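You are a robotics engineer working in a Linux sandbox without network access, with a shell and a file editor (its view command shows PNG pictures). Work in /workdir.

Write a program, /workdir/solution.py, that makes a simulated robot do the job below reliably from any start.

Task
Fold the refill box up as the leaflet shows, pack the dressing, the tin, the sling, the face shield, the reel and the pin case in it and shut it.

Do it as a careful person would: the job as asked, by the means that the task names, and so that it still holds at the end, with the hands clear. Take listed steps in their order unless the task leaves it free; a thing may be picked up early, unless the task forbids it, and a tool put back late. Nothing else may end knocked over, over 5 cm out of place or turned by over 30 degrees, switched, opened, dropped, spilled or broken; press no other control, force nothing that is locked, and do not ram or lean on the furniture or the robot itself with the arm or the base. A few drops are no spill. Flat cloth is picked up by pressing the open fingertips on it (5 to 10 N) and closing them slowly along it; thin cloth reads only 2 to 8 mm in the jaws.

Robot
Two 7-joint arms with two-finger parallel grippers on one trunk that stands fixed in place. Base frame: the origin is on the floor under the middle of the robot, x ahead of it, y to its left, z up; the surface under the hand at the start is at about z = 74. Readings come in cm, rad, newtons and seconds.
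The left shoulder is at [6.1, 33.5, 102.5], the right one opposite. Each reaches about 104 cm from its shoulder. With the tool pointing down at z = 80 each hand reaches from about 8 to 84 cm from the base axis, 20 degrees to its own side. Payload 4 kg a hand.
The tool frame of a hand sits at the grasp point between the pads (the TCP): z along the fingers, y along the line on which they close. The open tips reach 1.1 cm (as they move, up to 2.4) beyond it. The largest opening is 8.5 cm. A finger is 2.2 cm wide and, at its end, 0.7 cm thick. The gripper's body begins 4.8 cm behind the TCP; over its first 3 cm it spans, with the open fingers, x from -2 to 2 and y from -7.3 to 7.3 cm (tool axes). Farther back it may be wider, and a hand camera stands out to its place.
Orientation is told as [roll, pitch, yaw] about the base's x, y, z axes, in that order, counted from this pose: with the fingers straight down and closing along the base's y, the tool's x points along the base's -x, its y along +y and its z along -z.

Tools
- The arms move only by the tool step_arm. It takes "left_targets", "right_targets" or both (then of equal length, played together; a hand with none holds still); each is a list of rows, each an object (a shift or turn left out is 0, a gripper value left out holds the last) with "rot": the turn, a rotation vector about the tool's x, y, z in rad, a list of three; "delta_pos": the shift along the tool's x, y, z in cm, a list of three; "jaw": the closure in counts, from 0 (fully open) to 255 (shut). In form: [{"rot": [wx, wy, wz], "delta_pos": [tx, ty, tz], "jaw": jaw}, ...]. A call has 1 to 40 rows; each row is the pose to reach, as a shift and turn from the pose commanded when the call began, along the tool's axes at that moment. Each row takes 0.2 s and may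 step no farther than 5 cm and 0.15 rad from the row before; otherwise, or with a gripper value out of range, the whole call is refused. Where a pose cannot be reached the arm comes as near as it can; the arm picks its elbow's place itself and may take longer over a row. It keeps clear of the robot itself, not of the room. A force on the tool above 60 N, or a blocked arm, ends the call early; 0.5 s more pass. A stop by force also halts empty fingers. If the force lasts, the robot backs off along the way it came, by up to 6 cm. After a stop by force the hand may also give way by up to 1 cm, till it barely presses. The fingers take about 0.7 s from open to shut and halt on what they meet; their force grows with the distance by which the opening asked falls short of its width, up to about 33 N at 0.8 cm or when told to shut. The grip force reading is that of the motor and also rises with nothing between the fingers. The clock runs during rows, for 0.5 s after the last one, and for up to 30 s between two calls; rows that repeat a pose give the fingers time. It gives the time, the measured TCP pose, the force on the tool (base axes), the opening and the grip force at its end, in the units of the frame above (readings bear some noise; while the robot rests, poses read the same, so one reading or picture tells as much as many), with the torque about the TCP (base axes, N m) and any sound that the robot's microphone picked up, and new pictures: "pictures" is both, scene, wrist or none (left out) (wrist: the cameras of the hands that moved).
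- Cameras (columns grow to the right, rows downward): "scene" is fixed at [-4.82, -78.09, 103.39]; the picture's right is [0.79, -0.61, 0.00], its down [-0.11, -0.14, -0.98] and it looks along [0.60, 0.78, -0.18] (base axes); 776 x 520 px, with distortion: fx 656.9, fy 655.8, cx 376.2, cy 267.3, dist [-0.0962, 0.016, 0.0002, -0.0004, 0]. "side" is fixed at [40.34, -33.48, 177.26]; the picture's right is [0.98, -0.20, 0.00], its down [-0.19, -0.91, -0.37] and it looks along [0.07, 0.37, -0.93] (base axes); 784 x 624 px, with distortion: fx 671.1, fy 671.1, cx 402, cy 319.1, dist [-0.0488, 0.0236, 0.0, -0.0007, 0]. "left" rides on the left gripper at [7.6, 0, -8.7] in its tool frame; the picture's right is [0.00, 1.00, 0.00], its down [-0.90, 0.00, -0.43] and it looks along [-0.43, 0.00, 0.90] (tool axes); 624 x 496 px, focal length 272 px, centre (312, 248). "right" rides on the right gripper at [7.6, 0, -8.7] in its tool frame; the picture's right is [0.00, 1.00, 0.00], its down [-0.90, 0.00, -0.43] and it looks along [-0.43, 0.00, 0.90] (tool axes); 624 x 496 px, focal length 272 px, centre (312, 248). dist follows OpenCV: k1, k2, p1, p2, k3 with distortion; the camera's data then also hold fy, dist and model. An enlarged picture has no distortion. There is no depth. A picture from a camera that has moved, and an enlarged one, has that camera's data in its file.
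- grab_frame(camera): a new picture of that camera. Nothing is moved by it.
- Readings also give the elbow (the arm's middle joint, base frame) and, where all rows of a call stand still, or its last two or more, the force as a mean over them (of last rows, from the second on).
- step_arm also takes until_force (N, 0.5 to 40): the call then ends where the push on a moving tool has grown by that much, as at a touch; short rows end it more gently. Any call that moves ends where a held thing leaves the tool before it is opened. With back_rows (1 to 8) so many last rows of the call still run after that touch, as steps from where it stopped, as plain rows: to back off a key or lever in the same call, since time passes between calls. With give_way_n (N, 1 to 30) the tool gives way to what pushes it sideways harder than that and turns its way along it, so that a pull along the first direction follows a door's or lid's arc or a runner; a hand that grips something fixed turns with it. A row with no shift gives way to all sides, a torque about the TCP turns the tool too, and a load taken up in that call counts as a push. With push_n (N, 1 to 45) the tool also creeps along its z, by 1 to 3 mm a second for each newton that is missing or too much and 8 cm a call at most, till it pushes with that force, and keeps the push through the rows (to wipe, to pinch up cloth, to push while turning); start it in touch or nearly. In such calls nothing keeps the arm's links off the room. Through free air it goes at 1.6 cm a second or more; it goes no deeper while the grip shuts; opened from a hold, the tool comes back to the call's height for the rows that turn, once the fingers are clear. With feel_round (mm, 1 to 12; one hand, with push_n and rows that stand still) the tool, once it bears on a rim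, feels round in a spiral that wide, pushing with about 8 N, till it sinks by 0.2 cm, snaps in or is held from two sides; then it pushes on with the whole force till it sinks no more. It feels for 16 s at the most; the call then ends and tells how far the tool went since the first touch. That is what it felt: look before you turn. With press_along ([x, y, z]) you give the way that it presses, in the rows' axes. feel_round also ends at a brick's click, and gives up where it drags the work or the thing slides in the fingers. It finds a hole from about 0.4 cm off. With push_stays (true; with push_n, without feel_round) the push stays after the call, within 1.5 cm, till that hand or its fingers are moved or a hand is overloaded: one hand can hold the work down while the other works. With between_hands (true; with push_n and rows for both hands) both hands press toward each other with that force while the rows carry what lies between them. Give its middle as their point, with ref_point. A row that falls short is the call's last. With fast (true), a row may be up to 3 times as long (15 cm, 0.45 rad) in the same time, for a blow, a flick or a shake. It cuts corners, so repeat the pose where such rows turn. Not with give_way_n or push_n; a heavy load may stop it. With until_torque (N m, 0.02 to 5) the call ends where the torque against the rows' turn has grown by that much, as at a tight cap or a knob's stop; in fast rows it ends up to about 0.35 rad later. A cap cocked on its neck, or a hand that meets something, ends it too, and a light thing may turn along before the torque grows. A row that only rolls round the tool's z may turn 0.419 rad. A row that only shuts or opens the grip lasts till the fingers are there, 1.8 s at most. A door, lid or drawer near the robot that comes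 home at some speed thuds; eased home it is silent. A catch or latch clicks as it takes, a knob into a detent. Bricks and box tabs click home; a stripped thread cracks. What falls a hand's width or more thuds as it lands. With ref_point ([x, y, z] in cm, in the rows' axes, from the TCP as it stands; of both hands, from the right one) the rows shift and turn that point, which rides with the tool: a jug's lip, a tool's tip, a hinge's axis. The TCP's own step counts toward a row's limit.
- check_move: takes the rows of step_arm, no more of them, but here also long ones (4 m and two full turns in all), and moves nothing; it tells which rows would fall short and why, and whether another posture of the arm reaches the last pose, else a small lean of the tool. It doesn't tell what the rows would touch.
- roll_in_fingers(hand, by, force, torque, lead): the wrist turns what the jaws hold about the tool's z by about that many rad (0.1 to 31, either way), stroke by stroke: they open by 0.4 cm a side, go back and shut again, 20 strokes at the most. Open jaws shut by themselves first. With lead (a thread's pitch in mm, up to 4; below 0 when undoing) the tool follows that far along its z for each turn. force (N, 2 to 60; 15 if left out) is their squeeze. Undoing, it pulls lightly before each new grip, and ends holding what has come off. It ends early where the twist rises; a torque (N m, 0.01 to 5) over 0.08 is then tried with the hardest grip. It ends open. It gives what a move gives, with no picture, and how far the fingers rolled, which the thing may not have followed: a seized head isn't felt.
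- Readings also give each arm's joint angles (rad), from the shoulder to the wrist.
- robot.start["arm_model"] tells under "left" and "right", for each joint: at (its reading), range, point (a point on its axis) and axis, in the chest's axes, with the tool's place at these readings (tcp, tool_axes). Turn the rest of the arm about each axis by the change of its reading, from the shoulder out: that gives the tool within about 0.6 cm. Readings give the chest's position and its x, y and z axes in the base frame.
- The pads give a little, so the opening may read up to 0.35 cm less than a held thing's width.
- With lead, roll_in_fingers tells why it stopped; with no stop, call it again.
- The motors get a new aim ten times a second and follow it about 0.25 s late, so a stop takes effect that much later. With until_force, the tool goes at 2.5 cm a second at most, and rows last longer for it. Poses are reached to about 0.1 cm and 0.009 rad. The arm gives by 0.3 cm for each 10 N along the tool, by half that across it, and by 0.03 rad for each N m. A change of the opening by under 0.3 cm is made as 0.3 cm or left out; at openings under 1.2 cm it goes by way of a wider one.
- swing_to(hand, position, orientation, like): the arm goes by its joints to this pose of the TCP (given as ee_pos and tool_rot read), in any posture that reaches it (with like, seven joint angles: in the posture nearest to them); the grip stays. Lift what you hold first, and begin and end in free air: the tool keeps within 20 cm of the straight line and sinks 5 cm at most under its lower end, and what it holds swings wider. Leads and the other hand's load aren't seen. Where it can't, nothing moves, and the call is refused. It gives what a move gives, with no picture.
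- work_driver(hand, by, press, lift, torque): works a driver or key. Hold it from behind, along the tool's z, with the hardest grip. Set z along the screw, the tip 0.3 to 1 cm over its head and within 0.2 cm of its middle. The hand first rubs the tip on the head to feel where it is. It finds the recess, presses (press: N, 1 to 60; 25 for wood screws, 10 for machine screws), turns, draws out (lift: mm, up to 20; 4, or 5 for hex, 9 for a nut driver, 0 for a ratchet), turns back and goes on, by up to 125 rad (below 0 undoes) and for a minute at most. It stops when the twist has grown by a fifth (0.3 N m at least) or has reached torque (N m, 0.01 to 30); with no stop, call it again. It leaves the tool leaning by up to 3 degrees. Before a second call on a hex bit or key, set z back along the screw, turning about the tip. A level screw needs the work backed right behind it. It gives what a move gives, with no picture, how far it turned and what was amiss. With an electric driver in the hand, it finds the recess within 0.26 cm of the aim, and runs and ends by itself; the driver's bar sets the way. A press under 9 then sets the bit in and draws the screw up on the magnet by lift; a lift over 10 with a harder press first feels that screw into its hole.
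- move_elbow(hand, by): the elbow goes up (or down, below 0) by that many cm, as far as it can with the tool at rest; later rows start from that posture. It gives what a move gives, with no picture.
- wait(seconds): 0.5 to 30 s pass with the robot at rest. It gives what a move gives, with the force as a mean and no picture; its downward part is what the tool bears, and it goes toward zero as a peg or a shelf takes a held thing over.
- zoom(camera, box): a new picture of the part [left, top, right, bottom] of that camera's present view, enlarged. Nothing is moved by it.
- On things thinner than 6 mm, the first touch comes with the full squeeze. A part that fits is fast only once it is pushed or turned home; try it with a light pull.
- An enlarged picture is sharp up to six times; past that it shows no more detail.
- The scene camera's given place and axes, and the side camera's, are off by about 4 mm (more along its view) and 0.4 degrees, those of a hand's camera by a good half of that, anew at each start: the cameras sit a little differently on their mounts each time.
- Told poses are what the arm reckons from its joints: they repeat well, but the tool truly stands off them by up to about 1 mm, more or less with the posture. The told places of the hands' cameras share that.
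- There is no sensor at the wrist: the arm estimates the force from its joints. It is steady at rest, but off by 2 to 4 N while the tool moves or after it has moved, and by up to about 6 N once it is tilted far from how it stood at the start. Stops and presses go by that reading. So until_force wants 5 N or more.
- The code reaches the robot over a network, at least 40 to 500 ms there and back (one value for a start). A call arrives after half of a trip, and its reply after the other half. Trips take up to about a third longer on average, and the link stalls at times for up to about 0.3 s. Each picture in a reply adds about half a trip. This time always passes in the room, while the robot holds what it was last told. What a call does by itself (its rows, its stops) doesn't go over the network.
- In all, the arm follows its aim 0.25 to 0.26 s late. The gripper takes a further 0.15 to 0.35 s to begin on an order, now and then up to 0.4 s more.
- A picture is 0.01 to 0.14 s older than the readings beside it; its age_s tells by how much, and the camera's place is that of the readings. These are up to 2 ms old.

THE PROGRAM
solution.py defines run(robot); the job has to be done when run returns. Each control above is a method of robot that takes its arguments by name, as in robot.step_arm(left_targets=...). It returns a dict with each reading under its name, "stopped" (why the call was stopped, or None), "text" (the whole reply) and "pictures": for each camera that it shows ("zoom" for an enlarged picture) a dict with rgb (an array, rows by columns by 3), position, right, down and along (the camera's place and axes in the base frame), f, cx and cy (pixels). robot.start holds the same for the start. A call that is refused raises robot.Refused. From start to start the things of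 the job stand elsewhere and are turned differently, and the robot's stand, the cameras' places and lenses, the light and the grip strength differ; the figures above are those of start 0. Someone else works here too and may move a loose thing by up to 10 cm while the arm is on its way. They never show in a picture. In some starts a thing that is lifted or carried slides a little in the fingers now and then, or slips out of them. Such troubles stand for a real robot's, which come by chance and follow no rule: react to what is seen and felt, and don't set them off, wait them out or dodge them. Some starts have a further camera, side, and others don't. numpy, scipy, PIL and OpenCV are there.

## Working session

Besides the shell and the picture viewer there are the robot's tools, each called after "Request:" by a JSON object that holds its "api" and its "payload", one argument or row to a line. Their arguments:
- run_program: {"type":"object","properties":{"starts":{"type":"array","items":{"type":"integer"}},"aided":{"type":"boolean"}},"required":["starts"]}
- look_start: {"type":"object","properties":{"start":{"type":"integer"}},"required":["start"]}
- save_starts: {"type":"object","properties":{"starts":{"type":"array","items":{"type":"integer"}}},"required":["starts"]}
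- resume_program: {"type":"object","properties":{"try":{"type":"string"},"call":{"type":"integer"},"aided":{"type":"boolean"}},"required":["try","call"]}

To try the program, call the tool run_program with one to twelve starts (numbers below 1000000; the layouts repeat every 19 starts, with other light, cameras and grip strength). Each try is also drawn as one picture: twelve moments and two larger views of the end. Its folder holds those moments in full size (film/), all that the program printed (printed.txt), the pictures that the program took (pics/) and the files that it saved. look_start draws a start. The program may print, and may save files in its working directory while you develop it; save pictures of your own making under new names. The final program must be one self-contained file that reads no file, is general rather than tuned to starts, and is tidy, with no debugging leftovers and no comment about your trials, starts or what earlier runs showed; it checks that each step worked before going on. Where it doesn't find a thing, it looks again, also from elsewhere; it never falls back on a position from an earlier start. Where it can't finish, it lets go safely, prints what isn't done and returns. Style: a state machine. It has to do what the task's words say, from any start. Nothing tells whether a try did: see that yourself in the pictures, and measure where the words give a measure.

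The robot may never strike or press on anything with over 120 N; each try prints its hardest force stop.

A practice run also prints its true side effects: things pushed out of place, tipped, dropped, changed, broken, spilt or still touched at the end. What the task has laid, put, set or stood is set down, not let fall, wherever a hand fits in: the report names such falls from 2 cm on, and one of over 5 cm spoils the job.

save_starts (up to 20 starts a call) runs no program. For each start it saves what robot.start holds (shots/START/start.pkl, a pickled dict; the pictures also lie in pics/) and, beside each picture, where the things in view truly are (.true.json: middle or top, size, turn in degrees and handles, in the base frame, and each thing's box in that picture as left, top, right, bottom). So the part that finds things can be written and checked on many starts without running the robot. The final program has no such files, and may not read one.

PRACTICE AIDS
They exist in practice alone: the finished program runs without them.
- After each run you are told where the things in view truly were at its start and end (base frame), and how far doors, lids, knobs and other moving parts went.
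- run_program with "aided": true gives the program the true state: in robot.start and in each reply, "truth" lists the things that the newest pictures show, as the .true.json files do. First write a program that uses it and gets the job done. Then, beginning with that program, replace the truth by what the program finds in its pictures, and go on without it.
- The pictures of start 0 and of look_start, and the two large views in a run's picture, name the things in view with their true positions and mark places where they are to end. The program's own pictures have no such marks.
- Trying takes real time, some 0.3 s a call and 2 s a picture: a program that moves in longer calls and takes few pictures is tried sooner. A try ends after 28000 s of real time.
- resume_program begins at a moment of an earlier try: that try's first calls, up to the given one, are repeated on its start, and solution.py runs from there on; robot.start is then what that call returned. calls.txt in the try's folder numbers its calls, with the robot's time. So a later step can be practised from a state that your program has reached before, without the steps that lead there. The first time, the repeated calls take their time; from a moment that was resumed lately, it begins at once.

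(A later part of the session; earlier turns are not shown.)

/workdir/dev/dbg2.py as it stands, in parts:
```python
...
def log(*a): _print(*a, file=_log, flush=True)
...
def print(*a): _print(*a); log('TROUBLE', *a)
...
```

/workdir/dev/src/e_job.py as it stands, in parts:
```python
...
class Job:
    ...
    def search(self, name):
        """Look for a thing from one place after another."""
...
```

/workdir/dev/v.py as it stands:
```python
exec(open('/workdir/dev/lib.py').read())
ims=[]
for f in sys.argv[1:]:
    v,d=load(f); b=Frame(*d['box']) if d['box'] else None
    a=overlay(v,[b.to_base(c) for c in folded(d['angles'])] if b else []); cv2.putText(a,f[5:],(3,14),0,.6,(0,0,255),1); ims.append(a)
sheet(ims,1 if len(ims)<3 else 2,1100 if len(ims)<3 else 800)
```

```bash
cd /workdir; dev/g.sh; grep -A6 'STATE crease_wings' runs/076_start6/log.txt | cut -c1-150
```

```text
== runs/076_start6
[279] LOOK [57.58 21.05 0.38] err [0.18 0.05 0.38] 0.84 529 
[370] TROUBLE put: the right hand does not get down 
[370] STATE recover t=649 BW=36 FW=89 IW=92 LS=89 WT=87 box=57.4,20.6,0 
[411] THINGS face=-0.3 -0. 90.
[413] STATE tip_lid t=718 BW=36 FW=89 IW=92 RS=89 WT=87 box=57.4,20.6,0 
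[416] LOOK [57.45 21.07 0.5] err [0.05 0.47 0.5] 0.97 937 
[422] STATE tuck_flap t=746 BW=90 FW=89 IW=92 L=59 LF=51 WT=87 box=57.4,20.0,0 
[436] STATE check_lid t=771 BW=88 FW=90 IW=94 L=93 LF=85 WT=87 box=57.4,21.0,0 
[437] TROUBLE check_lid: no free way for the right hand 
[437] STATE recover t=773 FW=90 IW=94 L=93 LF=85 WT=87 box=57.4,21.0,0 
[444] STATE tip_lid t=784 FW=90 IW=94 LS=89 L=93 LF=85 WT=87 box=57.4,21.0,0 
[453] STATE tuck_flap t=812 BW=88 FW=90 IW=94 L=93 LF=85 WT=87 box=57.4,21.0,0 
[467] STATE check_lid t=837 BW=88 FW=90 IW=94 L=94 LF=85 WT=86 box=57.4,21.0,0 
[468] TROUBLE check_lid: no free way for the right hand 
[468] STATE recover t=839 FW=90 IW=94 L=94 LF=85 WT=86 box=57.4,21.0,0 
[475] STATE tip_lid t=850 FW=90 IW=94 LS=89 L=94 LF=85 WT=86 box=57.4,21.0,0 
[485] STATE tuck_flap t=879 BW=88 FW=90 IW=94 L=94 LF=85 WT=86 box=57.4,21.0,1 
[499] STATE check_lid t=906 BW=88 FW=90 IW=94 L=94 LF=84 WT=86 box=57.5,21.1,0 
[500] TROUBLE check_lid: no free way for the right hand 
[500] STATE recover t=908 FW=90 IW=94 L=94 LF=84 WT=86 box=57.5,21.1,0 
[507] STATE tip_lid t=919 FW=90 IW=94 LS=90 L=94 LF=84 WT=86 box=57.5,21.1,0 
[516] STATE tuck_flap t=946 BW=88 FW=90 IW=94 L=94 LF=84 WT=86 box=57.6,21.1,1 
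[530] STATE check_lid t=972 BW=88 FW=90 IW=94 L=94 LF=84 WT=86 box=57.6,21.1,1 
[531] TROUBLE check_lid: no free way for the right hand 
[531] STATE recover t=974 FW=90 IW=94 L=94 LF=84 WT=86 box=57.6,21.1,1 
[538] STATE tip_lid t=986 FW=90 IW=94 LS=90 L=94 LF=84 WT=86 box=57.6,21.1,1 
[548] STATE tuck_flap t=1015 BW=88 FW=90 IW=94 L=94 LF=84 WT=86 box=57.6,21.1,1 
[562] STATE check_lid t=1040 BW=88 FW=90 IW=94 L=94 LF=84 WT=86 box=57.6,21.1,1 
[563] TROUBLE check_lid: no free way for the right hand 
[563] STATE recover t=1042 FW=90 IW=94 L=94 LF=84 WT=86 box=57.6,21.1,1 
[570] STATE tip_lid t=1054 FW=90 IW=94 LS=90 L=94 LF=84 WT=86 box=57.6,21.1,1 
[579] STATE tuck_flap t=1083 BW=88 FW=90 IW=94 L=94 LF=84 WT=86 box=57.6,21.0,0 
[593] STATE check_lid t=1109 BW=88 FW=90 IW=94 L=94 LF=84 WT=86 box=57.6,21.0,0 
[594] TROUBLE check_lid: no free way for the right hand 
[594] STATE recover t=1111 FW=90 IW=94 L=94 LF=84 WT=86 box=57.6,21.0,0 
[601] STATE tip_lid t=1122 FW=90 IW=94 LS=90 L=94 LF=84 WT=86 box=57.6,21.0,0 
[611] STATE tuck_flap t=1153 BW=88 FW=90 IW=94 L=94 LF=84 WT=86 box=57.6,20.9,0 
[625] STATE check_lid t=1178 BW=88 FW=90 IW=94 L=94 LF=84 WT=86 box=57.5,20.8,1 
[626] TROUBLE check_lid: no free way for the right hand 
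[626] STATE recover t=1180 FW=90 IW=94 L=94 LF=84 WT=86 box=57.5,20.8,1 
[633] STATE tip_lid t=1191 FW=90 IW=94 LS=90 L=94 LF=84 WT=86 box=57.5,20.8,1 
[642] STATE tuck_flap t=1220 BW=88 FW=90 IW=94 L=94 LF=84 WT=86 box=57.6,20.8,1 
[656] STATE check_lid t=1245 BW=88 FW=90 IW=94 L=94 LF=84 WT=86 box=57.6,20.9,1 
[657] TROUBLE check_lid: no free way for the right hand 
[658] TROUBLE Not done: shutting the box 
[658] STATE end t=1250 FW=90 IW=94 L=94 LF=84 WT=86 box=57.6,20.9,1 
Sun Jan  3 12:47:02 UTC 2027
[208] STATE crease_wings t=354 FW=89 IW=92 LBE=88 LFE=90 LS=89 RBE=88 RFE=90 RS=89 WT=88 box=56.6,20.8,1
[209]   travel/travel t=356 |l e=[ 0.04 -0.02  0.03] F=[ 0.3 -3.8  2.3] w=8.51 g=0 z=21.92 FW=89 IW=92 LBE=88 LFE=90 LS=89 RFE=90 RS=89 WT=88 box=56.6
[210]   travel/travel t=358 |r e=[-0.11 -0.03 -0.12] F=[ 0.9 -0.1 -1. ] w=8.51 g=0 z=10.88 LBE=88 LS=89 RBE=88 box=56.6,20.8,1
[211] LOOK [56.65 20.75  1.31] err [ 0.05 -0.05  0.31] 0.98 653
[212]   crease_wings/hold t=360 |r e=[-0.07 -0.01  0.08] F=[ 1.2 -0.4 -0.1] w=5.00 g=0 z=1.58 LBE=88 LS=89 RBE=88 box=56.6,20.8,1
[213]   feel/shift t=362 |r e=[0. 0. 0.] F=[-0.6 -0.7  0.5] w=5.00 g=0 z=0.33 LBE=88 LS=89 RBE=88 box=56.6,20.8,1
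[214]   hold/bear t=363 |r e=[0. 0. 0.] F=[-3.8 -5.4 29.2] w=5.22 g=8 z=0.19 LBE=88 LS=89 RBE=88 box=56.6,20.8,1
```

```bash
cd /workdir; awk -F'[][]' '$2>=355 && $2<=382' runs/076_start6/log.txt | sed -E 's/ (LBE|RBE|LFE|RFE|LS|RS|FW|IW|WT|LLW|RLW)=[0-9]+//g' | cut -c1-190; echo; awk -F'[][]' '$2>=409 && $2<=437' runs/076_start6/log.txt | sed -E 's/ (LBE|RBE|LFE|RFE|LS|RS|FW|IW|WT|LLW|RLW)=[0-9]+//g' | cut -c1-170; grep -h LOOK runs/076_start6/log.txt | head -32 | cut -c1-100
```

```text
[355]   put/unhand t=624 |l e=[0. 0. 0.] F=[-1.6 -2.2  1.6] w=4.88 g=0 z=1.08 BW=36 box=57.4,20.6,0
[356]   put/unhand t=626 |l e=[-0.01 -0.08  0.01] F=[-0.1 -1.4  0.5] w=8.47 g=0 z=14.09 BW=36 box=57.4,20.6,0
[357] LOOK [57.38 20.65  0.44] err [-0.02  0.05  0.44] 1.00 630
[357] THINGS tin=[-0.  -0.  -0.1] slin=[0.  0.1 1.9] face=[-0.1 -0.   0.4] reel=[ 0.1 -0.1  0. ] pin =[-0.   0.  -0.3]
[357] STATE pick t=626 BW=36 box=57.4,20.6,0
[358]   travel/travel t=630 |l e=[ 0.03  0.   -0.09] F=[ 0.7 -3.1  0.6] w=8.47 g=0 z=21.78 BW=36 LF=51 box=57.4,20.6,0
[359]   travel/travel t=633 |r e=[ 0.02  0.05 -0.04] F=[ 0.4 -0.8 -0.6] w=8.51 g=0 z=13.12 LF=51 box=57.4,20.6,0
[360] THINGS pin =[ 0.1  0.  -0.2]
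[361]   travel/travel t=635 |r e=[ 0.01 -0.07  0.  ] F=[ 0.4 -0.2 -1.1] w=5.11 g=0 z=6.72 LF=51 box=57.4,20.6,0
[362]   feel/shift t=637 |r e=[ 0.02 -0.05 -0.03] F=[-0.1  0.4 -1.4] w=5.11 g=0 z=1.69 LF=51 box=57.4,20.6,0
[363]   feel/shift t=638 |r e=[ 0.01 -0.06 -0.02] F=[ 1.6  0.  -1.2] w=5.11 g=0 z=1.20 LF=51 box=57.4,20.6,0
[364]   step/pick t=640 |r e=[-0.   -0.06 -0.02] F=[ 1.6 -0.1 -1.2] w=3.59 g=0 z=0.99 LF=51 box=57.4,20.6,0
[365]   step/pick t=642 |r e=[-0.   -0.06 -0.01] F=[ 1.5 -0.1 -1.1] w=3.40 g=18 z=0.98 LF=51 box=57.4,20.6,0
[365] STATE put t=642 LF=51 box=57.4,20.6,0
[366]   put/shift t=643 |r e=[0.03 0.01 0.04] F=[ 0.8 -0.6 -0.5] w=3.40 g=18 z=7.23 LF=51 box=57.4,20.6,0
[367]   travel/travel t=646 |r e=[-0.07  0.01 -0.06] F=[ 0.3 -0.4 -1.4] w=3.40 g=18 z=7.12 BW=36 box=57.4,20.6,0
[368] LOOK [57.52 20.75  0.19] err [0.12 0.15 0.19] 0.93 639
[369]   step/put t=647 |r e=[-0.07  0.04  0.  ] F=[ 1.  -0.4 -1. ] w=3.40 g=17 z=7.18 BW=36 box=57.4,20.6,0
[370]   feel/shift t=649 |r e=[0. 0. 0.] F=[ 1.  -1.2 -1.3] w=3.15 g=0 z=1.92 BW=36 box=57.4,20.6,0
[370] STATE recover t=649 BW=36 box=57.4,20.6,0
[371]   recover/clear_hands t=652 |r e=[-0.1   0.05  0.06] F=[ 1.1 -0.7 -1.8] w=4.37 g=0 z=14.68 BW=36 LF=51 box=57.4,20.6,0
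[372]   travel/travel t=655 |r e=[-0.07  0.    0.03] F=[ 1.1 -0.5 -2.3] w=8.47 g=0 z=21.90 LF=51 box=57.4,20.6,0
[373]   travel/travel t=658 |l e=[-0.01 -0.06  0.02] F=[-0.7 -2.6 -0.7] w=8.47 g=0 z=22.88 LF=51 box=57.4,20.6,0
[375]   travel/travel t=660 |l e=[-0.07 -0.05 -0.04] F=[-0.7 -3.7  0.4] w=8.47 g=0 z=22.83 BW=36 LF=51 box=57.4,20.6,0
[377]   travel/travel t=663 |l e=[-0.   -0.08 -0.05] F=[-1.1 -1.1  1.6] w=8.47 g=0 z=22.81 box=57.4,20.6,0
[378] LOOK [57.33 20.6   0.12] err [-0.07 -0.    0.12] 1.00 2482 back wall=36(36) lid=0(0)
[378] STATE pick t=663 box=57.4,20.6,0
[379]   travel/travel t=666 |l e=[-0.04 -0.04 -0.02] F=[ 1.2 -1.9  1.2] w=8.47 g=0 z=21.84 LF=51 box=57.4,20.6,0
[380]   travel/travel t=668 |r e=[ 0.01 -0.03 -0.05] F=[ 0.7 -0.8  0.4] w=8.47 g=0 z=20.12 LF=51 box=57.4,20.6,0
[381] THINGS dres=[-0.   0.   0.7] tin=[0.1 0.  0.7] face=[0.  0.  0.9]
[382]   travel/travel t=671 |r e=[0.01 0.06 0.04] F=[ 1.  -0.2 -0.8] w=8.47 g=0 z=20.21 LF=51 box=57.4,20.6,0

[409]   travel/travel t=714 |r e=[-0.09 -0.04  0.03] F=[ 1.7 -0.9 -0.7] w=8.51 g=0 z=21.92 LF=51 box=57.4,20.6,0
[410]   travel/travel t=716 |l e=[ 0.02 -0.03 -0.06] F=[-1.5 -2.3  0.3] w=8.47 g=0 z=19.81 BW=36 box=57.4,20.6,0
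[411] THINGS dres=[-0.1 -0.  -1.1] tin=[-0.  -0.1 -0.5] slin=[ 0.  -0.   0.6] face=[-0.3 -0.  90. ] reel=[ 0. -0.  0.] pin =[ 0.  -0.   0.4]
[412]   travel/travel t=718 |l e=[ 0.   -0.   -0.03] F=[ 0.  -1.6  1.2] w=8.47 g=0 z=19.84 BW=36 box=57.4,20.6,0
[413] THINGS tin=[-0.  -0.  -0.4] slin=[0.1 0.1 0.7] face=[-0.1 -0.  -0.1] reel=[-0. -0.  0.]
[413] STATE tip_lid t=718 BW=36 box=57.4,20.6,0
[414]   travel/travel t=722 |l e=[-0.01 -0.01 -0.01] F=[-0.6 -3.3  0.3] w=8.47 g=0 z=21.86 LF=51 box=57.4,20.6,0
[415]   travel/travel t=726 |r e=[-0.14 -0.03 -0.01] F=[ 1.2  1.1 -0.2] w=8.51 g=0 z=10.98 LF=51 box=57.4,20.6,0
[416] LOOK [57.45 21.07  0.5 ] err [0.05 0.47 0.5 ] 0.97 937
[417]   tip_lid/hold t=728 |r e=[-0.16  0.01  0.02] F=[1.7 2.  1.4] w=4.03 g=0 z=6.52 LF=51 box=57.4,20.6,0
[418]   feel/shift t=730 |r e=[0. 0. 0.] F=[2.  0.5 1. ] w=4.03 g=0 z=5.07 LF=51 box=57.4,20.6,0
[419]   hold/bear t=732 |r e=[0. 0. 0.] F=[ 1.3  3.4 14.3] w=4.03 g=1 z=4.96 LF=51 box=57.4,20.6,0
[420]   travel/travel t=736 |l e=[-0.01 -0.06 -0.06] F=[-0.8 -2.5  2.3] w=0.55 g=0 z=4.37 LF=51 box=57.4,20.6,0
[421]   step/tip_lid t=740 |l e=[0.01 0.02 0.04] F=[-0.5  0.2  3.6] w=0.52 g=0 z=13.25 L=20 LF=51 box=57.4,20.5,0
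[422]   step/tip_lid t=746 |l e=[-0.02  0.06  0.01] F=[-0.9  0.3  4.2] w=8.51 g=0 z=3.81 BW=90 L=59 LF=51 box=57.4,20.0,0
[422] STATE tuck_flap t=746 BW=90 L=59 LF=51 box=57.4,20.0,0
[423]   tuck_flap/release t=747 |r e=[0.01 0.2  0.06] F=[ 1.8  1.4 -0.4] w=4.03 g=0 z=4.81 BW=90 L=58 LF=51 box=57.5,19.7,0
[424]   step/tuck_flap t=749 |r e=[ 0.09 -0.03  0.12] F=[ 1.6  0.3 -0.6] w=4.03 g=0 z=9.86 BW=90 L=59 LF=65 box=57.5,19.7,0
[425]   step/tuck_flap t=751 |r e=[ 0.04 -0.14  0.09] F=[ 1.6 -4.6  2.3] w=4.03 g=0 z=6.62 BW=86 L=72 LF=95 box=57.4,21.4,1
[426]   step/tuck_flap t=752 |l e=[0.12 0.28 0.19] F=[-0.6  3.   1.7] w=8.55 g=2 z=3.99 BW=87 L=73 LF=96 box=57.4,21.3,1
[427]   step/tuck_flap t=754 |r e=[ 0.1  -0.18 -0.13] F=[ 1.1 -3.7 -0.1] w=4.03 g=1 z=5.43 BW=87 L=78 LF=94 box=57.4,21.3,1
[428]   step/tuck_flap t=755 |l e=[0.12 0.23 0.17] F=[0.8 1.4 4.9] w=8.55 g=2 z=3.96 BW=87 L=78 LF=94 box=57.4,21.3,1
[429]   step/tuck_flap t=756 |r e=[ 0.06 -0.17 -0.21] F=[ 1.4 -4.5 -1. ] w=4.03 g=0 z=5.36 BW=87 L=78 LF=93 box=57.4,21.3,1
[430]   step/tuck_flap t=757 |l e=[0.12 0.22 0.27] F=[1.3 2.8 3.7] w=8.55 g=3 z=4.05 BW=87 L=81 LF=93 box=57.4,21.2,0
[431]   step/tuck_flap t=758 |r e=[-0.07  0.   -0.04] F=[ 1.1 -1.1 -0.9] w=4.03 g=0 z=5.53 BW=86 L=81 LF=92 box=57.4,21.2,0
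[432]   step/tuck_flap t=758 |l e=[0.12 0.1  0.26] F=[-0.5  0.2  5.3] w=8.55 g=2 z=4.04 BW=87 L=84 LF=92 box=57.4,21.1,0
[433]   step/tuck_flap t=761 |r e=[0.05 0.04 0.01] F=[0.8 1.4 0.8] w=4.03 g=0 z=12.75 BW=87 L=84 LF=92 box=57.4,21.0,0
[434]   step/tuck_flap t=767 |l e=[ 0.02 -0.05  0.16] F=[-1.2 -2.3  3.3] w=8.51 g=1 z=3.93 BW=88 L=93 LF=85 box=57.4,20.9,0
[435]   step/tuck_flap t=769 |l e=[-0.02  0.06 -0.02] F=[-0.1 -1.8  0.6] w=8.47 g=0 z=5.56 BW=88 L=93 LF=85 box=57.4,21.0,0
[436]   tuck_flap/shift t=771 |l e=[ 0.01  0.02 -0.01] F=[0.1 0.1 0.8] w=8.47 g=0 z=17.58 BW=88 L=93 LF=85 box=57.4,21.0,0
[436] STATE check_lid t=771 BW=88 L=93 LF=85 box=57.4,21.0,0
[437]   travel/travel t=773 |l e=[-0.03  0.06  0.01] F=[ 1.1 -1.5  0.8] w=8.47 g=0 z=21.88 L=93 LF=85 box=57.4,21.0,0
[437] STATE recover t=773 L=93 LF=85 box=57.4,21.0,0
[211] LOOK [56.65 20.75  1.31] err [ 0.05 -0.05  0.31] 0.98 653
[216] LOOK [56.68 20.8   1.25] err [0.08 0.   0.25] 1.00 904
[224] LOOK [56.73 20.82  1.75] err [ 0.13 -0.07  0.75] 1.00 828 far wing=94(94)
[226] LOOK [56.53 20.77  1.31] err [-0.07 -0.12  0.31] 1.00 920
[239] LOOK [57.18 20.75 -0.06] err [-0.02 -0.05 -0.06] 1.00 814 near wing=93(94)
[241] LOOK [57.2  20.82  0.  ] err [0.   0.02 0.  ] 0.99 841
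[250] LOOK [57.28 20.75  0.38] err [-0.02  0.05  0.38] 0.99 788 flap=50(51)
[256] LOOK [57.33 21.    0.5 ] err [0.03 0.1  0.5 ] 0.98 1057
[261] LOOK [57.33 20.95  0.5 ] err [ 0.03 -0.05  0.5 ] 1.00 839
[266] LOOK [57.23 20.83  0.06] err [-0.17 -0.17  0.06] 1.00 881 back wall=36(-0)
[279] LOOK [57.58 21.05  0.38] err [0.18 0.05 0.38] 0.84 529
[285] LOOK [57.58 20.95  0.38] err [ 0.18  0.05 -0.62] 0.99 762
[295] LOOK [57.42 20.95  0.38] err [ 0.02  0.05 -0.62] 1.00 498
[301] LOOK [57.35 20.78  0.56] err [-0.05  0.08 -0.44] 1.00 707
[318] LOOK [57.3  20.75  0.44] err [-0.1   0.05 -0.56] 1.00 570
[324] LOOK [57.3  20.73  0.44] err [-0.1   0.03 -0.56] 1.00 728
[334] LOOK [57.42 20.75  0.5 ] err [ 0.02  0.05 -0.5 ] 1.00 1048
[340] LOOK [57.38 20.7   0.31] err [-0.02  0.   -0.69] 1.00 997
[351] LOOK [57.38 20.7   0.31] err [-0.02  0.   -0.69] 1.00 508
[357] LOOK [57.38 20.65  0.44] err [-0.02  0.05  0.44] 1.00 630
[368] LOOK [57.52 20.75  0.19] err [0.12 0.15 0.19] 0.93 639
[378] LOOK [57.33 20.6   0.12] err [-0.07 -0.    0.12] 1.00 2482 back wall=36(36) lid=0(0)
[400] LOOK [57.52 20.75  0.12] err [0.12 0.15 0.12] 0.91 633
[406] LOOK [57.55 20.72  0.25] err [0.15 0.12 0.25] 0.92 795
[408] LOOK [57.35 20.7   0.19] err [-0.05  0.1   0.19] 1.00 853
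[416] LOOK [57.45 21.07  0.5 ] err [0.05 0.47 0.5 ] 0.97 937
[444] LOOK [57.3  20.95  0.25] err [-0.1  -0.05  0.25] 0.95 1944 back wall=89(88) lid=90(93) flap=90
[447] LOOK [57.42 21.17  0.25] err [0.02 0.17 0.25] 0.96 803
[475] LOOK [57.35 21.    0.25] err [-0.05 -0.    0.25] 0.95 1949 back wall=89(88) lid=90(94) flap=90
[479] LOOK [57.45 21.2   0.25] err [0.05 0.2  0.25] 0.96 794
[507] LOOK [57.52 21.02  0.25] err [ 0.02 -0.08  0.25] 0.95 1963 back wall=89(88) lid=90(94) flap=90
[510] LOOK [57.6  21.27  0.31] err [0.1  0.17 0.31] 0.96 812
```

```bash
cd /workdir; cat dev/src/d_eyes.py
```

```text
# ---------------------------------------------------------------- seeing

FINGERS_ROW = 288    # the fingers reach up to this row of a hand camera's picture
CARD_TINT = 0.04     # how much redder the card is than the table, as log(red / green)


def blurred(image, sigma):
    return cv2.GaussianBlur(image, (0, 0), sigma)


def grown(mask, radius):
    disc = cv2.getStructuringElement(cv2.MORPH_ELLIPSE, (2 * abs(radius) + 1,) * 2)
    return (cv2.dilate if radius > 0 else cv2.erode)(mask.astype(np.uint8), disc) > 0


def climb(score, values, steps, halvings):
    """Raise the score by trying a step up and down in each value, with ever smaller steps."""
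    values, steps = np.array(values, float), np.array(steps, float)
    best = score(values)
    for _ in range(halvings + 1):
        for _ in range(12):
            before = best
            for move in np.vstack([np.diag(steps), -np.diag(steps)]):
                while (tried := score(values + move)) > best:
                    best, values = tried, values + move
            if best == before:
                break
        steps /= 2
    return values, best


class View:
    """A picture from a hand camera, with the camera's place."""

    def __init__(self, picture, error=np.zeros(4)):
        self.rgb = picture['rgb']
        self.f, self.centre = picture['f'], vec(picture['cx'], picture['cy']) - 0.5
        self.told = picture['position'], np.column_stack([picture['right'], picture['down'], picture['along']])
        self.place(error)

    def place(self, error):
        position, axes = self.told
        self.position, self.axes = position + axes @ error[:3], axes @ yawed(error[3])

    def project(self, points):
        local = (points - self.position) @ self.axes
        return self.centre + self.f * local[..., :2] / np.maximum(local[..., 2:], 1)

    def back_project(self, pixels, height):
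        rays = np.concatenate([(pixels - self.centre) / self.f, np.ones_like(pixels[..., :1])], -1) @ self.axes.T
        return self.position + rays * (TABLE + height - self.position[2]) / np.minimum(rays[..., 2:], -0.05)

    def sample(self, image, points):
        pixels = self.project(points)
        return ndimage.map_coordinates(image, [pixels[..., 1], pixels[..., 0]], order=1)

    def cover(self, solids, scale=1):
        """Mask of what convex solids, given by their corners, cover in the picture."""
        mask = np.zeros(np.multiply(self.rgb.shape[:2], scale), np.uint8)
        for corners in solids:
            pixels = (np.clip(self.project(corners), -3000, 3000) + 0.5) * scale - 0.5
            cv2.fillConvexPoly(mask, cv2.convexHull(np.round(pixels * 16).astype(np.int32)), 1, shift=4)
        return mask

    def read_colours(self, balls, casts=()):
        """Tell card (1) from table and coloured things (-1), and from what the balls hide (0).

        casts tells how red the table has looked in this camera's earlier pictures."""
        levels = np.log(blurred(self.rgb.astype(np.float32), 1.2) + 1)
        light, red, blue = levels.mean(2), levels[..., 0] - levels[..., 1], levels[..., 2] - levels[..., 1]
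        self.light = light - np.percentile(light[:len(light) // 2], 70)
        self.pixels = np.dstack(np.meshgrid(*map(np.arange, light.shape[::-1]))).astype(float)
        rays = self.back_project(self.pixels[::4, ::4], 0) - self.position
        offsets = balls[0] - self.position
        nearest = np.maximum(rays @ offsets.T, 0) / np.linalg.norm(rays, axis=2, keepdims=True)
        hidden = ((offsets ** 2).sum(1) - nearest ** 2 < (balls[1] + 0.8) ** 2).any(2)
        self.hidden = cv2.resize(hidden.astype(np.float32), light.shape[::-1]) > 0
        plain = (self.light > -0.6) & ~self.hidden
        bins = np.arange(-0.3, 0.3, 0.002)
        counts = ndimage.gaussian_filter1d(np.histogram(blurred(red, 2)[plain], bins)[0] * 1.0, 2) ** 0.4
        apart = round(CARD_TINT / 0.002)
        pairs = counts[:-apart] * counts[apart:] - 0.5 * counts[apart // 2:-apart // 2] ** 2
        if len(casts) > 2:
            pairs[np.abs(bins[:len(pairs)] - np.median(casts)) > 0.007] = -np.inf
        self.cast = bins[pairs.argmax()] + 0.001
        self.red = red - self.cast
        self.blue = blue - np.median(blue[plain & (np.abs(self.red) < 0.015)])
        balanced = np.exp(np.dstack([self.red, 0 * light, self.blue])).astype(np.float32)
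        self.hue, self.saturation = cv2.split(cv2.cvtColor(balanced, cv2.COLOR_RGB2HSV))[:2]
        self.coloured = grown(grown(np.hypot(self.red, self.blue) > 0.16, -3), 3) & (self.light > -1.6)
        self.card = np.clip(2.5 * (self.red / CARD_TINT - 0.5), -1, 1)
        self.card[self.coloured & (np.abs(self.hue - 30) > 20)] = -1            # the card's cut edges are brown
        self.card[self.hidden | grown(grown((self.light < -0.85) & ~self.coloured, -3), 5)] = 0
        return self

    def plain_behind(self, pose):
        """Whether only light things without colour lie behind the open pads."""
        around = [(x, s * y, z) for s in (-1, 1) for x, y, z in ((1.5, 4.6, 1.8), (1.5, 3.7, 1.6), (0, 3.6, 1.1), (-1.3, 3.7, 1.1),
                                                                (-1.5, 3.7, 0), (-1.5, 3.8, -1.2))]
        points = pose.p + np.array(around) @ pose.R.T
        return not self.sample(np.float32(self.coloured | (self.light < -0.7)), points).any()


def camera_error(picture, pose):
    """How the camera sits off its told place (shift along its axes, roll), seen from the outline of the open pads."""
    edges, half = [], OPEN / 2
    for s in (-1, 1):
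        for a, b, out in (((0.87, half + 0.15, 0), (0.87, half + 0.55, 0), UP),
                          ((0.6, half, 0), (-0.85, half, 0), -EY),
                          ((-1.06, half, -0.4), (-1.06, half, -3), -EY)):
            line = np.linspace(a, b, 12) + UP * tip_reach(OPEN)
            edges.append(np.array([line + out * 0.05, line - out * 0.05]) * vec(1, s, 1))
    points, error = pose.p + np.concatenate(edges, 1) @ pose.R.T, np.zeros(4)
    for sigma in (4, 2, 1):
        grey = blurred(picture['rgb'].mean(2), sigma)
        level = grey.mean()

        def misfit(e):
            outside, inside = View(picture, e).sample(grey, points)
            return 0.004 * (e @ e) - np.mean(outside - inside) * sigma / level

        simplex = error + np.vstack([np.zeros(4), 0.1 * np.eye(4)])
        error = optimize.minimize(misfit, error, method='Nelder-Mead', options={'initial_simplex': simplex, 'xatol': 2e-3}).x
    return error


def fit_box(views, frame, angles, free=()):
    """The frame, and the angles of the free panels, with which the box's silhouette fits the views best."""
    evidence = [cv2.resize(view.card, None, fx=2, fy=2) for view in views]
    start = np.array([frame.x, frame.y, frame.yaw] + [angles[name] for name in free])
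    spread = np.array([1, 1, 3] + [25] * len(free))
    fold = functools.lru_cache(64)(lambda values: folded({**angles, **dict(zip(free, values))}))

    def score(values):
        if np.abs(values[3:] - 47).max(initial=0) > 50:
            return -np.inf
        place = Frame(*values[:3])
        solids = [place.to_base(corners) for corners in fold(tuple(values[3:]))]
        total = 0
        for view, card in zip(views, evidence):
            mask = view.cover(solids, 2)
            total += cv2.mean(card, mask)[0] * cv2.countNonZero(mask)
        return total / 4 - 12 * np.sqrt(0.01 + ((values - start) / spread) ** 2).sum()

    values = start
    for first in range(3, len(start) - (len(free) > 1)):        # panels are tried in pairs, as one may hang on the other
        choices = [[*range(0, 91, 15), value] for value in values[first:first + 2]]
        values = max((np.r_[values[:first], pair, values[first + 2:]] for pair in itertools.product(*choices)), key=score)
    values = climb(score, values, [0.4, 0.4, 1] + [8] * len(free), 4)[0]
    return Frame(*values[:3]), {**angles, **dict(zip(free, values[3:]))}


def agreement(views, frame, angles):
    """Share of the silhouette's rim that looks as it should, and how many pixels of it are in sight."""
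    solids, right, seen = [frame.to_base(corners) for corners in folded(angles)], 0, 0
    for view in views:
        mask, skip = view.cover(solids), round(90 / max(view.position[2] - TABLE, 15))
        for sign in (1, -1):
            ring = grown(mask, -sign * skip) ^ grown(mask, -sign * (skip + 3))
            right += np.sum(sign * view.card[ring] > 0)
            seen += np.count_nonzero(view.card[ring])
    return right / max(seen, 1), seen / 6


def top_map(views, name, step):
    """A quantity of the views laid out on the table, as an array over x and y, with the places of its cells."""
    x, y = np.meshgrid(np.arange(5, 105, step), np.arange(-50, 80, step), indexing='ij')
    points = np.dstack([x, y, np.full_like(x, TABLE + CARD)])
    total, count = 0, 0
    for view in views:
        valid = view.sample((view.card != 0).astype(np.float32), points) > 0.9
        total = total + view.sample(getattr(view, name).astype(np.float32), points) * valid
        count = count + valid
    return (total / np.maximum(count, 1)).astype(np.float32), points


def search_box(views, angles, yaws):
    """A rough frame of the box, wherever it lies in the views."""
    step, half = 0.7, 52
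    card, points = top_map(views, 'card', step)
    corners, best = folded(angles), (-np.inf,)
    for yaw in yaws:
        mask = np.zeros((2 * half + 1,) * 2, np.uint8)
        for panel in corners:
            cells = (panel @ yawed(yaw).T)[:, 1::-1] / step + half
            cv2.fillConvexPoly(mask, cv2.convexHull(np.round(cells).astype(np.int32)), 1)
        scores = cv2.filter2D(card, -1, np.float32(2 * mask) - grown(mask, 4) - 0.6 * grown(mask, -4).astype(np.float32),
                              borderType=cv2.BORDER_CONSTANT)
        at = np.unravel_index(scores.argmax(), scores.shape)
        best = max(best, (scores[at], *points[at][:2], yaw))
    return Frame(*best[1:])


def match_block(view, solid, pixels, rough):
    """Fit a block to pixels of its colour: they have to span its top, and may show on its sides."""
    def faces(values):
        corners = Frame(*values).to_base(solid)
        return corners, corners[1::2]

    def covered(values):
        return sum(np.count_nonzero(view.cover([corners])[pixels[:, 1], pixels[:, 0]]) for corners in faces(values))

    def likeness(values):
        whole, top = (cv2.convexHull(np.float32(view.project(corners))) for corners in faces(values))
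        return (cv2.intersectConvexConvex(whole, blob)[0] / max(cv2.contourArea(blob), 1)
                * cv2.intersectConvexConvex(top, blob)[0] / max(cv2.contourArea(top), 1))

    def best_fit(score, start, steps, halvings):
        return max((climb(score, start + more * UP, steps, halvings) for more in (0, 90)), key=lambda fit: fit[1])

    rough = best_fit(covered, rough, [0.6, 0.6, 8], 1)[0]
    own = pixels[grown(view.cover(faces(rough)), 3)[pixels[:, 1], pixels[:, 0]]]
    if len(own) < 0.6 * len(pixels):
        return None, 0
    blob = cv2.convexHull(np.float32(own))
    values, quality = best_fit(likeness, rough, [0.3, 0.3, 4], 3)
    return Frame(*values), quality * (len(own) > 0.25 * cv2.contourArea(blob))


def find_block(view, thing):
    """The frame of a coloured thing and how well it fits there, from 0 to 1."""
    spread, least = (9, 0.2) if thing.hue < 90 else (16, 0.12)          # shaded card has a warm hue too
    mask = (np.abs(wrap(view.hue - thing.hue)) < spread) & (view.saturation > least) & (view.light > -2) & ~view.hidden
    pixels = np.argwhere(grown(grown(mask, -1), 1))[:, ::-1]
    places = view.back_project(pixels * 1.0, CARD + thing.size[2])[:, :2]
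    radius, best = np.hypot(*thing.size[:2]) / 2 + 0.9, (None, 0)
    left = np.linalg.norm(places - view.position[:2], axis=1) < 1.3 * (view.position[2] - TABLE)
    for _ in range(3):
        if left.sum() < 40:
            break
        seeds = places[left][::left.sum() // 150 + 1]
        middle = seeds[(np.linalg.norm(seeds[:, None] - seeds, axis=2) < radius).sum(1).argmax()]
        for _ in range(3):
            near = left & (np.linalg.norm(places - middle, axis=1) < radius)
            middle, _, yaw = cv2.minAreaRect(np.float32(places[near]))
        left &= ~near
        best = max(best, match_block(view, block(thing.size), pixels[near], vec(*middle, yaw)), key=lambda found: found[1])
    return best


def find_reel(view, thing):
    """The frame of the white disc with the grey hub, and how clearly it shows, from 0 to 1."""
    step, height = 0.1, CARD + thing.size[2]
    reach = np.arange(-1, 1, step / (view.position[2] - TABLE)) * (view.position[2] - TABLE)
    middle = view.back_project(view.centre - vec(0, 70), height)
    points = middle + np.dstack([*np.meshgrid(reach, reach), np.zeros((len(reach),) * 2)])
    light, white = (view.sample(np.float32(image), points) for image in (view.light, (view.saturation < 0.15) & (view.card != 0)))
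    across = np.arange(-27, 28) * step
    radius, sector = np.hypot(*np.meshgrid(across, across)), np.floor(np.arctan2(*np.meshgrid(across, across)) * 3 / np.pi) % 6

    def mean(image, inner, outer, part=None):
        kernel = np.float32((radius >= inner) & (radius < outer) & (part is None or sector == part))
        return cv2.filter2D(image, -1, kernel / kernel.sum())

    rings = [mean(light, 0.9, 2, part) for part in range(6)]
    edge = np.min([ring - mean(light, 2.2, 2.7, part) for part, ring in enumerate(rings)], axis=0)
    hub = np.median(rings, axis=0) - mean(light, 0, 0.7)
    clear = np.minimum(np.minimum(edge, hub) / 0.15, 1) * (mean(white, 0, 2) > 0.85)
    best = np.where(clear > clear.max() - 0.2, edge + hub, -np.inf).argmax()
    return Frame(*points.reshape(-1, 3)[best, :2], 0), clear.max()


def find_thing(view, thing):
    """The frame of a thing in the view, or None."""
    frame, quality = (find_reel if thing.round else find_block)(view, thing)
    if quality > 0.8:
        pixels = view.project(frame.to_base(block(thing.size)))
        if (pixels > 5).all() and (pixels < 2 * view.centre - 5).all() and pixels[:, 1].max() < FINGERS_ROW:
            return frame


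class Table:
    """The room on the table: its near edge, the leaflet's foot, and how far each place is from leaflet and tray."""
    STEP = 0.5

    def __init__(self, views, solids):
        card, points = top_map(views, 'card', self.STEP)
        self.corner, x, y = points[0, 0, :2], points[..., 0], points[..., 1]
        box = np.zeros(card.shape, np.uint8)
        for corners in solids:
            cells = (corners[:, :2] - self.corner)[:, ::-1] / self.STEP
            cv2.fillConvexPoly(box, cv2.convexHull(np.round(cells).astype(np.int32)), 1)
        box = grown(box, 3)
        band = (y[0] > -10) & (y[0] < 45)
        bare = ((card < -0.4) | box)[:, band].mean(1)
        rise = np.median(np.abs(np.gradient(top_map(views, 'light', self.STEP)[0][:, band], axis=0)), axis=1)
        self.edge = x[:, 0][((bare < 0.7) | (rise > 0.06)) & (x[:, 0] < 45)].max(initial=15)
        coloured = (top_map(views, 'coloured', self.STEP)[0] > 0.4) & (x > self.edge) & (y > -45)
        tray = grown(grown(grown(coloured, 3), -5), 2)
        leaflet = grown(grown((card > 0) & ~box & ~tray & (x > self.edge + 40) & (y > -30) & (y < 60), -4), 4)
        self.leaflet = x[leaflet].min(initial=self.edge + 60)
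        self.tray = points[tray].mean(0) if tray.any() else vec(45, -20, TABLE)
        self.distances = ndimage.distance_transform_edt(~(leaflet | tray)) * self.STEP

    def distance(self, points):
        cells = np.moveaxis((points[..., :2] - self.corner) / self.STEP, -1, 0)
        return ndimage.map_coordinates(self.distances, cells, order=1, mode='nearest')

    def spot(self, outline, least_y):
        """The free place for this outline, with the lid to the left, that lies nearest to the right arm."""
        frames = [Frame(x, y, 0) for x in np.arange(max(47, self.edge + 18), self.leaflet - 20.5)
                  for y in np.arange(least_y, 40)]
        return min(frames, key=lambda f: f.y + 0.9 * f.x + 20 * max(0, 2 - self.distance(f.to_base(outline)).min()))

    def route(self, outline, start, goal):
        """Frames a short step apart that lead the outline from start to goal, past leaflet and tray."""
        middle = (outline.min(0) + outline.max(0)) / 2
        a, b = (vec(*f.to_base(middle)[:2], wrap(f.yaw)) for f in (start, goal))

        def frames(via):
            legs = [np.linspace(p, q, int(np.linalg.norm((q - p) * vec(1, 1, 0.3)) / 1.5) + 2)[1:] for p, q in ((a, via), (via, b))]
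            return [Frame(*(place[:2] - (yawed(place[2]) @ middle)[:2]), place[2]) for place in np.vstack(legs)]

        def cost(route):
            room = self.distance(np.array([f.to_base(outline) for f in route])).min(1)
            overhang = self.edge + 12 - np.array([f.x for f in route])
            return len(route) + 6 * np.maximum(3 - room, 0) @ np.maximum(3 - room, 0) + np.maximum(overhang, 0).sum()

        vias = [vec((a[0] + b[0]) / 2 + dx, (a[1] + b[1]) / 2 + dy, a[2] + (b[2] - a[2]) * share)
                for dx in range(-12, 13, 3) for dy in range(-3, 13, 3) for share in (0.1, 0.5, 0.9)]
        return [start] + min(map(frames, vias), key=cost)
```

```bash
cd /workdir; for d in runs/07[123]_* runs/076*; do python3 - $d <<'P'
import sys,re
L=open(sys.argv[1]+'/log.txt').read().split('\n'); out=[]
for i,l in enumerate(L):
    if 'tip_lid/hold' in l:
        prev=[x for x in L[:i-1] if 'LOOK' in x][-1]
        f=lambda x: re.search(r'err (\[.*?\] \S+)',x)[1]
        ys=[re.search(r'box=[\d.]+,([\d.]+)',x)[1] for x in L[i:i+22] if 'box=' in x and 'STATE' not in x]
        print(sys.argv[1][5:], 'prev',f(prev),'now',f(L[i-1]),'z',re.search(r'z=(\S+)',L[i+1])[1],' '.join(ys[k] for k in (0,2,4,5,6,8,12,-1) if k<len(ys))); break
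P
done; python3 dev/v.py runs/076_start6/v416.pkl
```

```text
071_start11 prev [-0.12 -0.15 -0.12] 0.99 now [0.   0.3  0.25] 0.99 z 5.18 12.1 12.1 12.1 12.1 11.9 12.6 12.6 12.1
071_start18 prev [-0.13 -0.18 -0.44] 0.97 now [-0.15  0.32 -0.19] 0.98 z 5.03 23.1 23.0 22.9 22.5 22.1 23.6 23.6 23.2
071_start5 prev [ 0.03 -0.18 -0.5 ] 0.96 now [-0.02  0.32 -0.19] 0.98 z 5.01 17.3 17.2 17.1 11.0 10.9 10.8 9.9 8.3
071_start9 prev [ 0.07 -0.4  -0.38] 0.93 now [0.02 0.4  0.  ] 0.96 z 5.04 12.1 12.0 12.0 11.7 11.4 12.8 12.7 12.4
072_start1 prev [ 0.12 -0.05 -0.12] 1.00 now [ 0.12 -0.03  0.38] 0.97 z 5.18 12.3 12.3 12.3 12.3 12.1 12.5 12.5 12.0
072_start10 prev [ 0.07 -0.05  0.44] 0.99 now [0.15 0.   0.38] 0.98 z 5.27 11.9 11.9 11.9 11.9 11.8 12.2 12.1 11.7
072_start12 prev [-0.    0.1   0.19] 1.00 now [-0.    0.1   0.06] 0.95 z 5.20 12.4 12.5 12.4 12.4 12.4 12.7 12.6 12.4
072_start5 prev [ 0.05 -0.02  0.25] 1.00 now [0.05 0.05 0.62] 0.98 z 5.20 17.4 17.4 17.4 17.4 17.4 17.7 17.6 17.3
072_start8 prev [ 0.   -0.03 -0.69] 1.00 now [-0.02 -0.03 -0.31] 0.94 z 5.15 12.4 12.4 12.4 12.4 12.2 12.7 12.6 12.1
073_start13 prev [0.05 0.05 0.  ] 1.00 now [0.   0.3  0.19] 0.99 z 5.22 12.5 12.5 12.5 12.5 12.3 13.0 13.0 12.6
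073_start14 prev [-0.1  -0.03 -0.19] 1.00 now [-0.05  0.1   0.12] 0.97 z 5.23 12.4 12.4 12.4 12.4 12.4 12.8 12.7 12.3
073_start15 prev [0.03 0.07 0.12] 0.99 now [0.18 0.02 0.38] 0.98 z 5.27 15.7 15.7 15.7 15.7 15.7 16.0 15.9 15.5
073_start16 prev [-0.02 -0.03 -0.19] 1.00 now [ 0.03 -0.    0.19] 0.98 z 5.18 20.2 20.2 20.2 20.1 20.1 20.5 20.4 20.0
073_start17 prev [-0.1   0.   -0.06] 1.00 now [0.05 0.05 0.19] 0.98 z 5.23 12.3 12.3 12.3 12.2 12.2 12.6 12.6 12.2
076_start6 prev [-0.05  0.1   0.19] 1.00 now [0.05 0.47 0.5 ] 0.97 z 5.07 20.6 20.6 20.5 20.0 19.7 21.4 21.3 21.0
```

View /workdir/tmp/a.png

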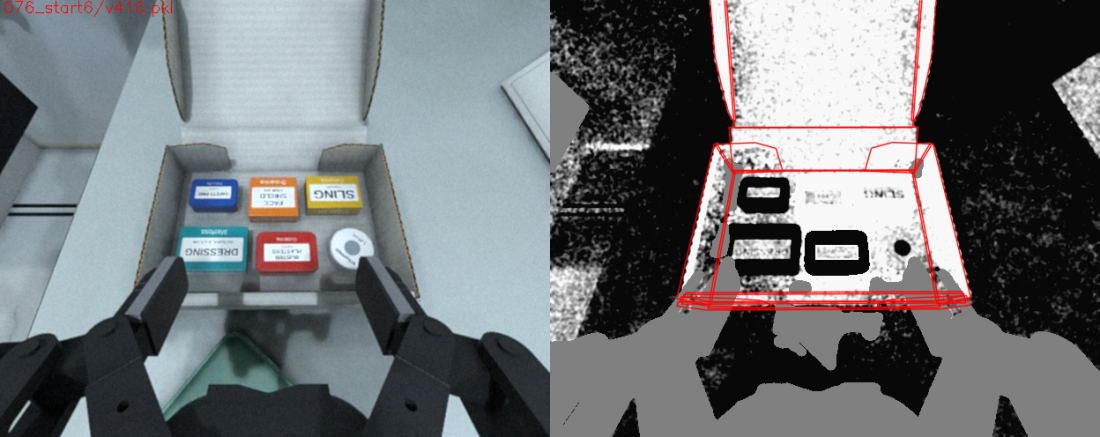

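```bash
cd /workdir; for d in runs/07[23]_* runs/076*; do python3 - $d <<'P'
import sys,re
L=open(sys.argv[1]+'/log.txt').read().split('\n'); out=[]
for i,l in enumerate(L):
    if 'raise_back_wall/hold' in l:
        prev=[x for x in L[:i-1] if 'LOOK' in x][-1]
        py=float(re.search(r'LOOK \[\s*\S+\s+(\S+)',prev)[1])
        f=lambda x: re.search(r'err (\[.*?\] \S+)',x)[1]
        ys=[re.search(r'box=[\d.]+,([\d.]+)',x)[1] for x in L[i:i+16] if 'box=' in x and 'STATE' not in x]
        print(sys.argv[1][5:], 'prev %.2f'%(py-float(ys[0])),'now',f(L[i-1]),'z',re.search(r'z=(\S+)',L[i+1])[1],' '.join(ys[:10])); break
P
done
```

```text
072_start1 prev -0.23 now [ 0.08 -0.08  0.25] 0.98 z 5.19 12.5 12.5 12.5 12.5 12.5 12.5 12.5 12.5 12.5 12.5
072_start10 prev -0.05 now [ 0.15  0.12 -0.38] 0.98 z 5.29 12.4 12.5 12.5 12.5 12.5 12.4 12.4 12.4 12.4 12.4
072_start12 prev -0.25 now [-0.03  0.15  0.06] 0.98 z 5.20 12.5 12.5 12.5 12.5 12.5 12.5 12.5 12.5 12.5 12.5
072_start5 prev 0.00 now [ 0.03 -0.02  0.12] 0.99 z 5.17 17.9 17.9 17.9 17.9 17.9 17.9 17.9 17.9 17.9 17.9
072_start8 prev -0.15 now [-0.08  0.03  0.56] 0.98 z 5.20 12.6 12.6 12.6 12.6 12.6 12.6 12.6 12.6 12.7 12.7
073_start13 prev -0.22 now [-0.1   0.13  0.06] 0.97 z 5.21 12.5 12.5 12.5 12.5 12.5 12.5 12.5 12.5 12.5 12.5
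073_start14 prev -0.13 now [-0.05  0.05 -0.38] 0.99 z 5.19 12.8 12.8 12.8 12.8 12.8 12.8 12.8 12.8 12.8 12.8
073_start15 prev -0.30 now [ 0.25  0.07 -0.25] 0.98 z 5.29 16.1 16.1 16.1 16.1 16.1 16.1 16.1 16.1 16.1 16.1
073_start16 prev -0.18 now [ 0.02 -0.08 -0.25] 0.99 z 5.19 20.1 20.2 20.2 20.2 20.2 20.2 20.2 20.2 20.4 20.4
073_start17 prev -0.10 now [0.03 0.28 0.25] 0.98 z 5.20 12.3 12.3 12.3 12.3 12.3 12.3 12.3 12.3 12.3 12.3
076_start6 prev -0.15 now [0.03 0.1  0.5 ] 0.98 z 5.21 20.9 20.9 21.0 21.0 21.0 21.0 21.0 21.0 21.0 21.0
```

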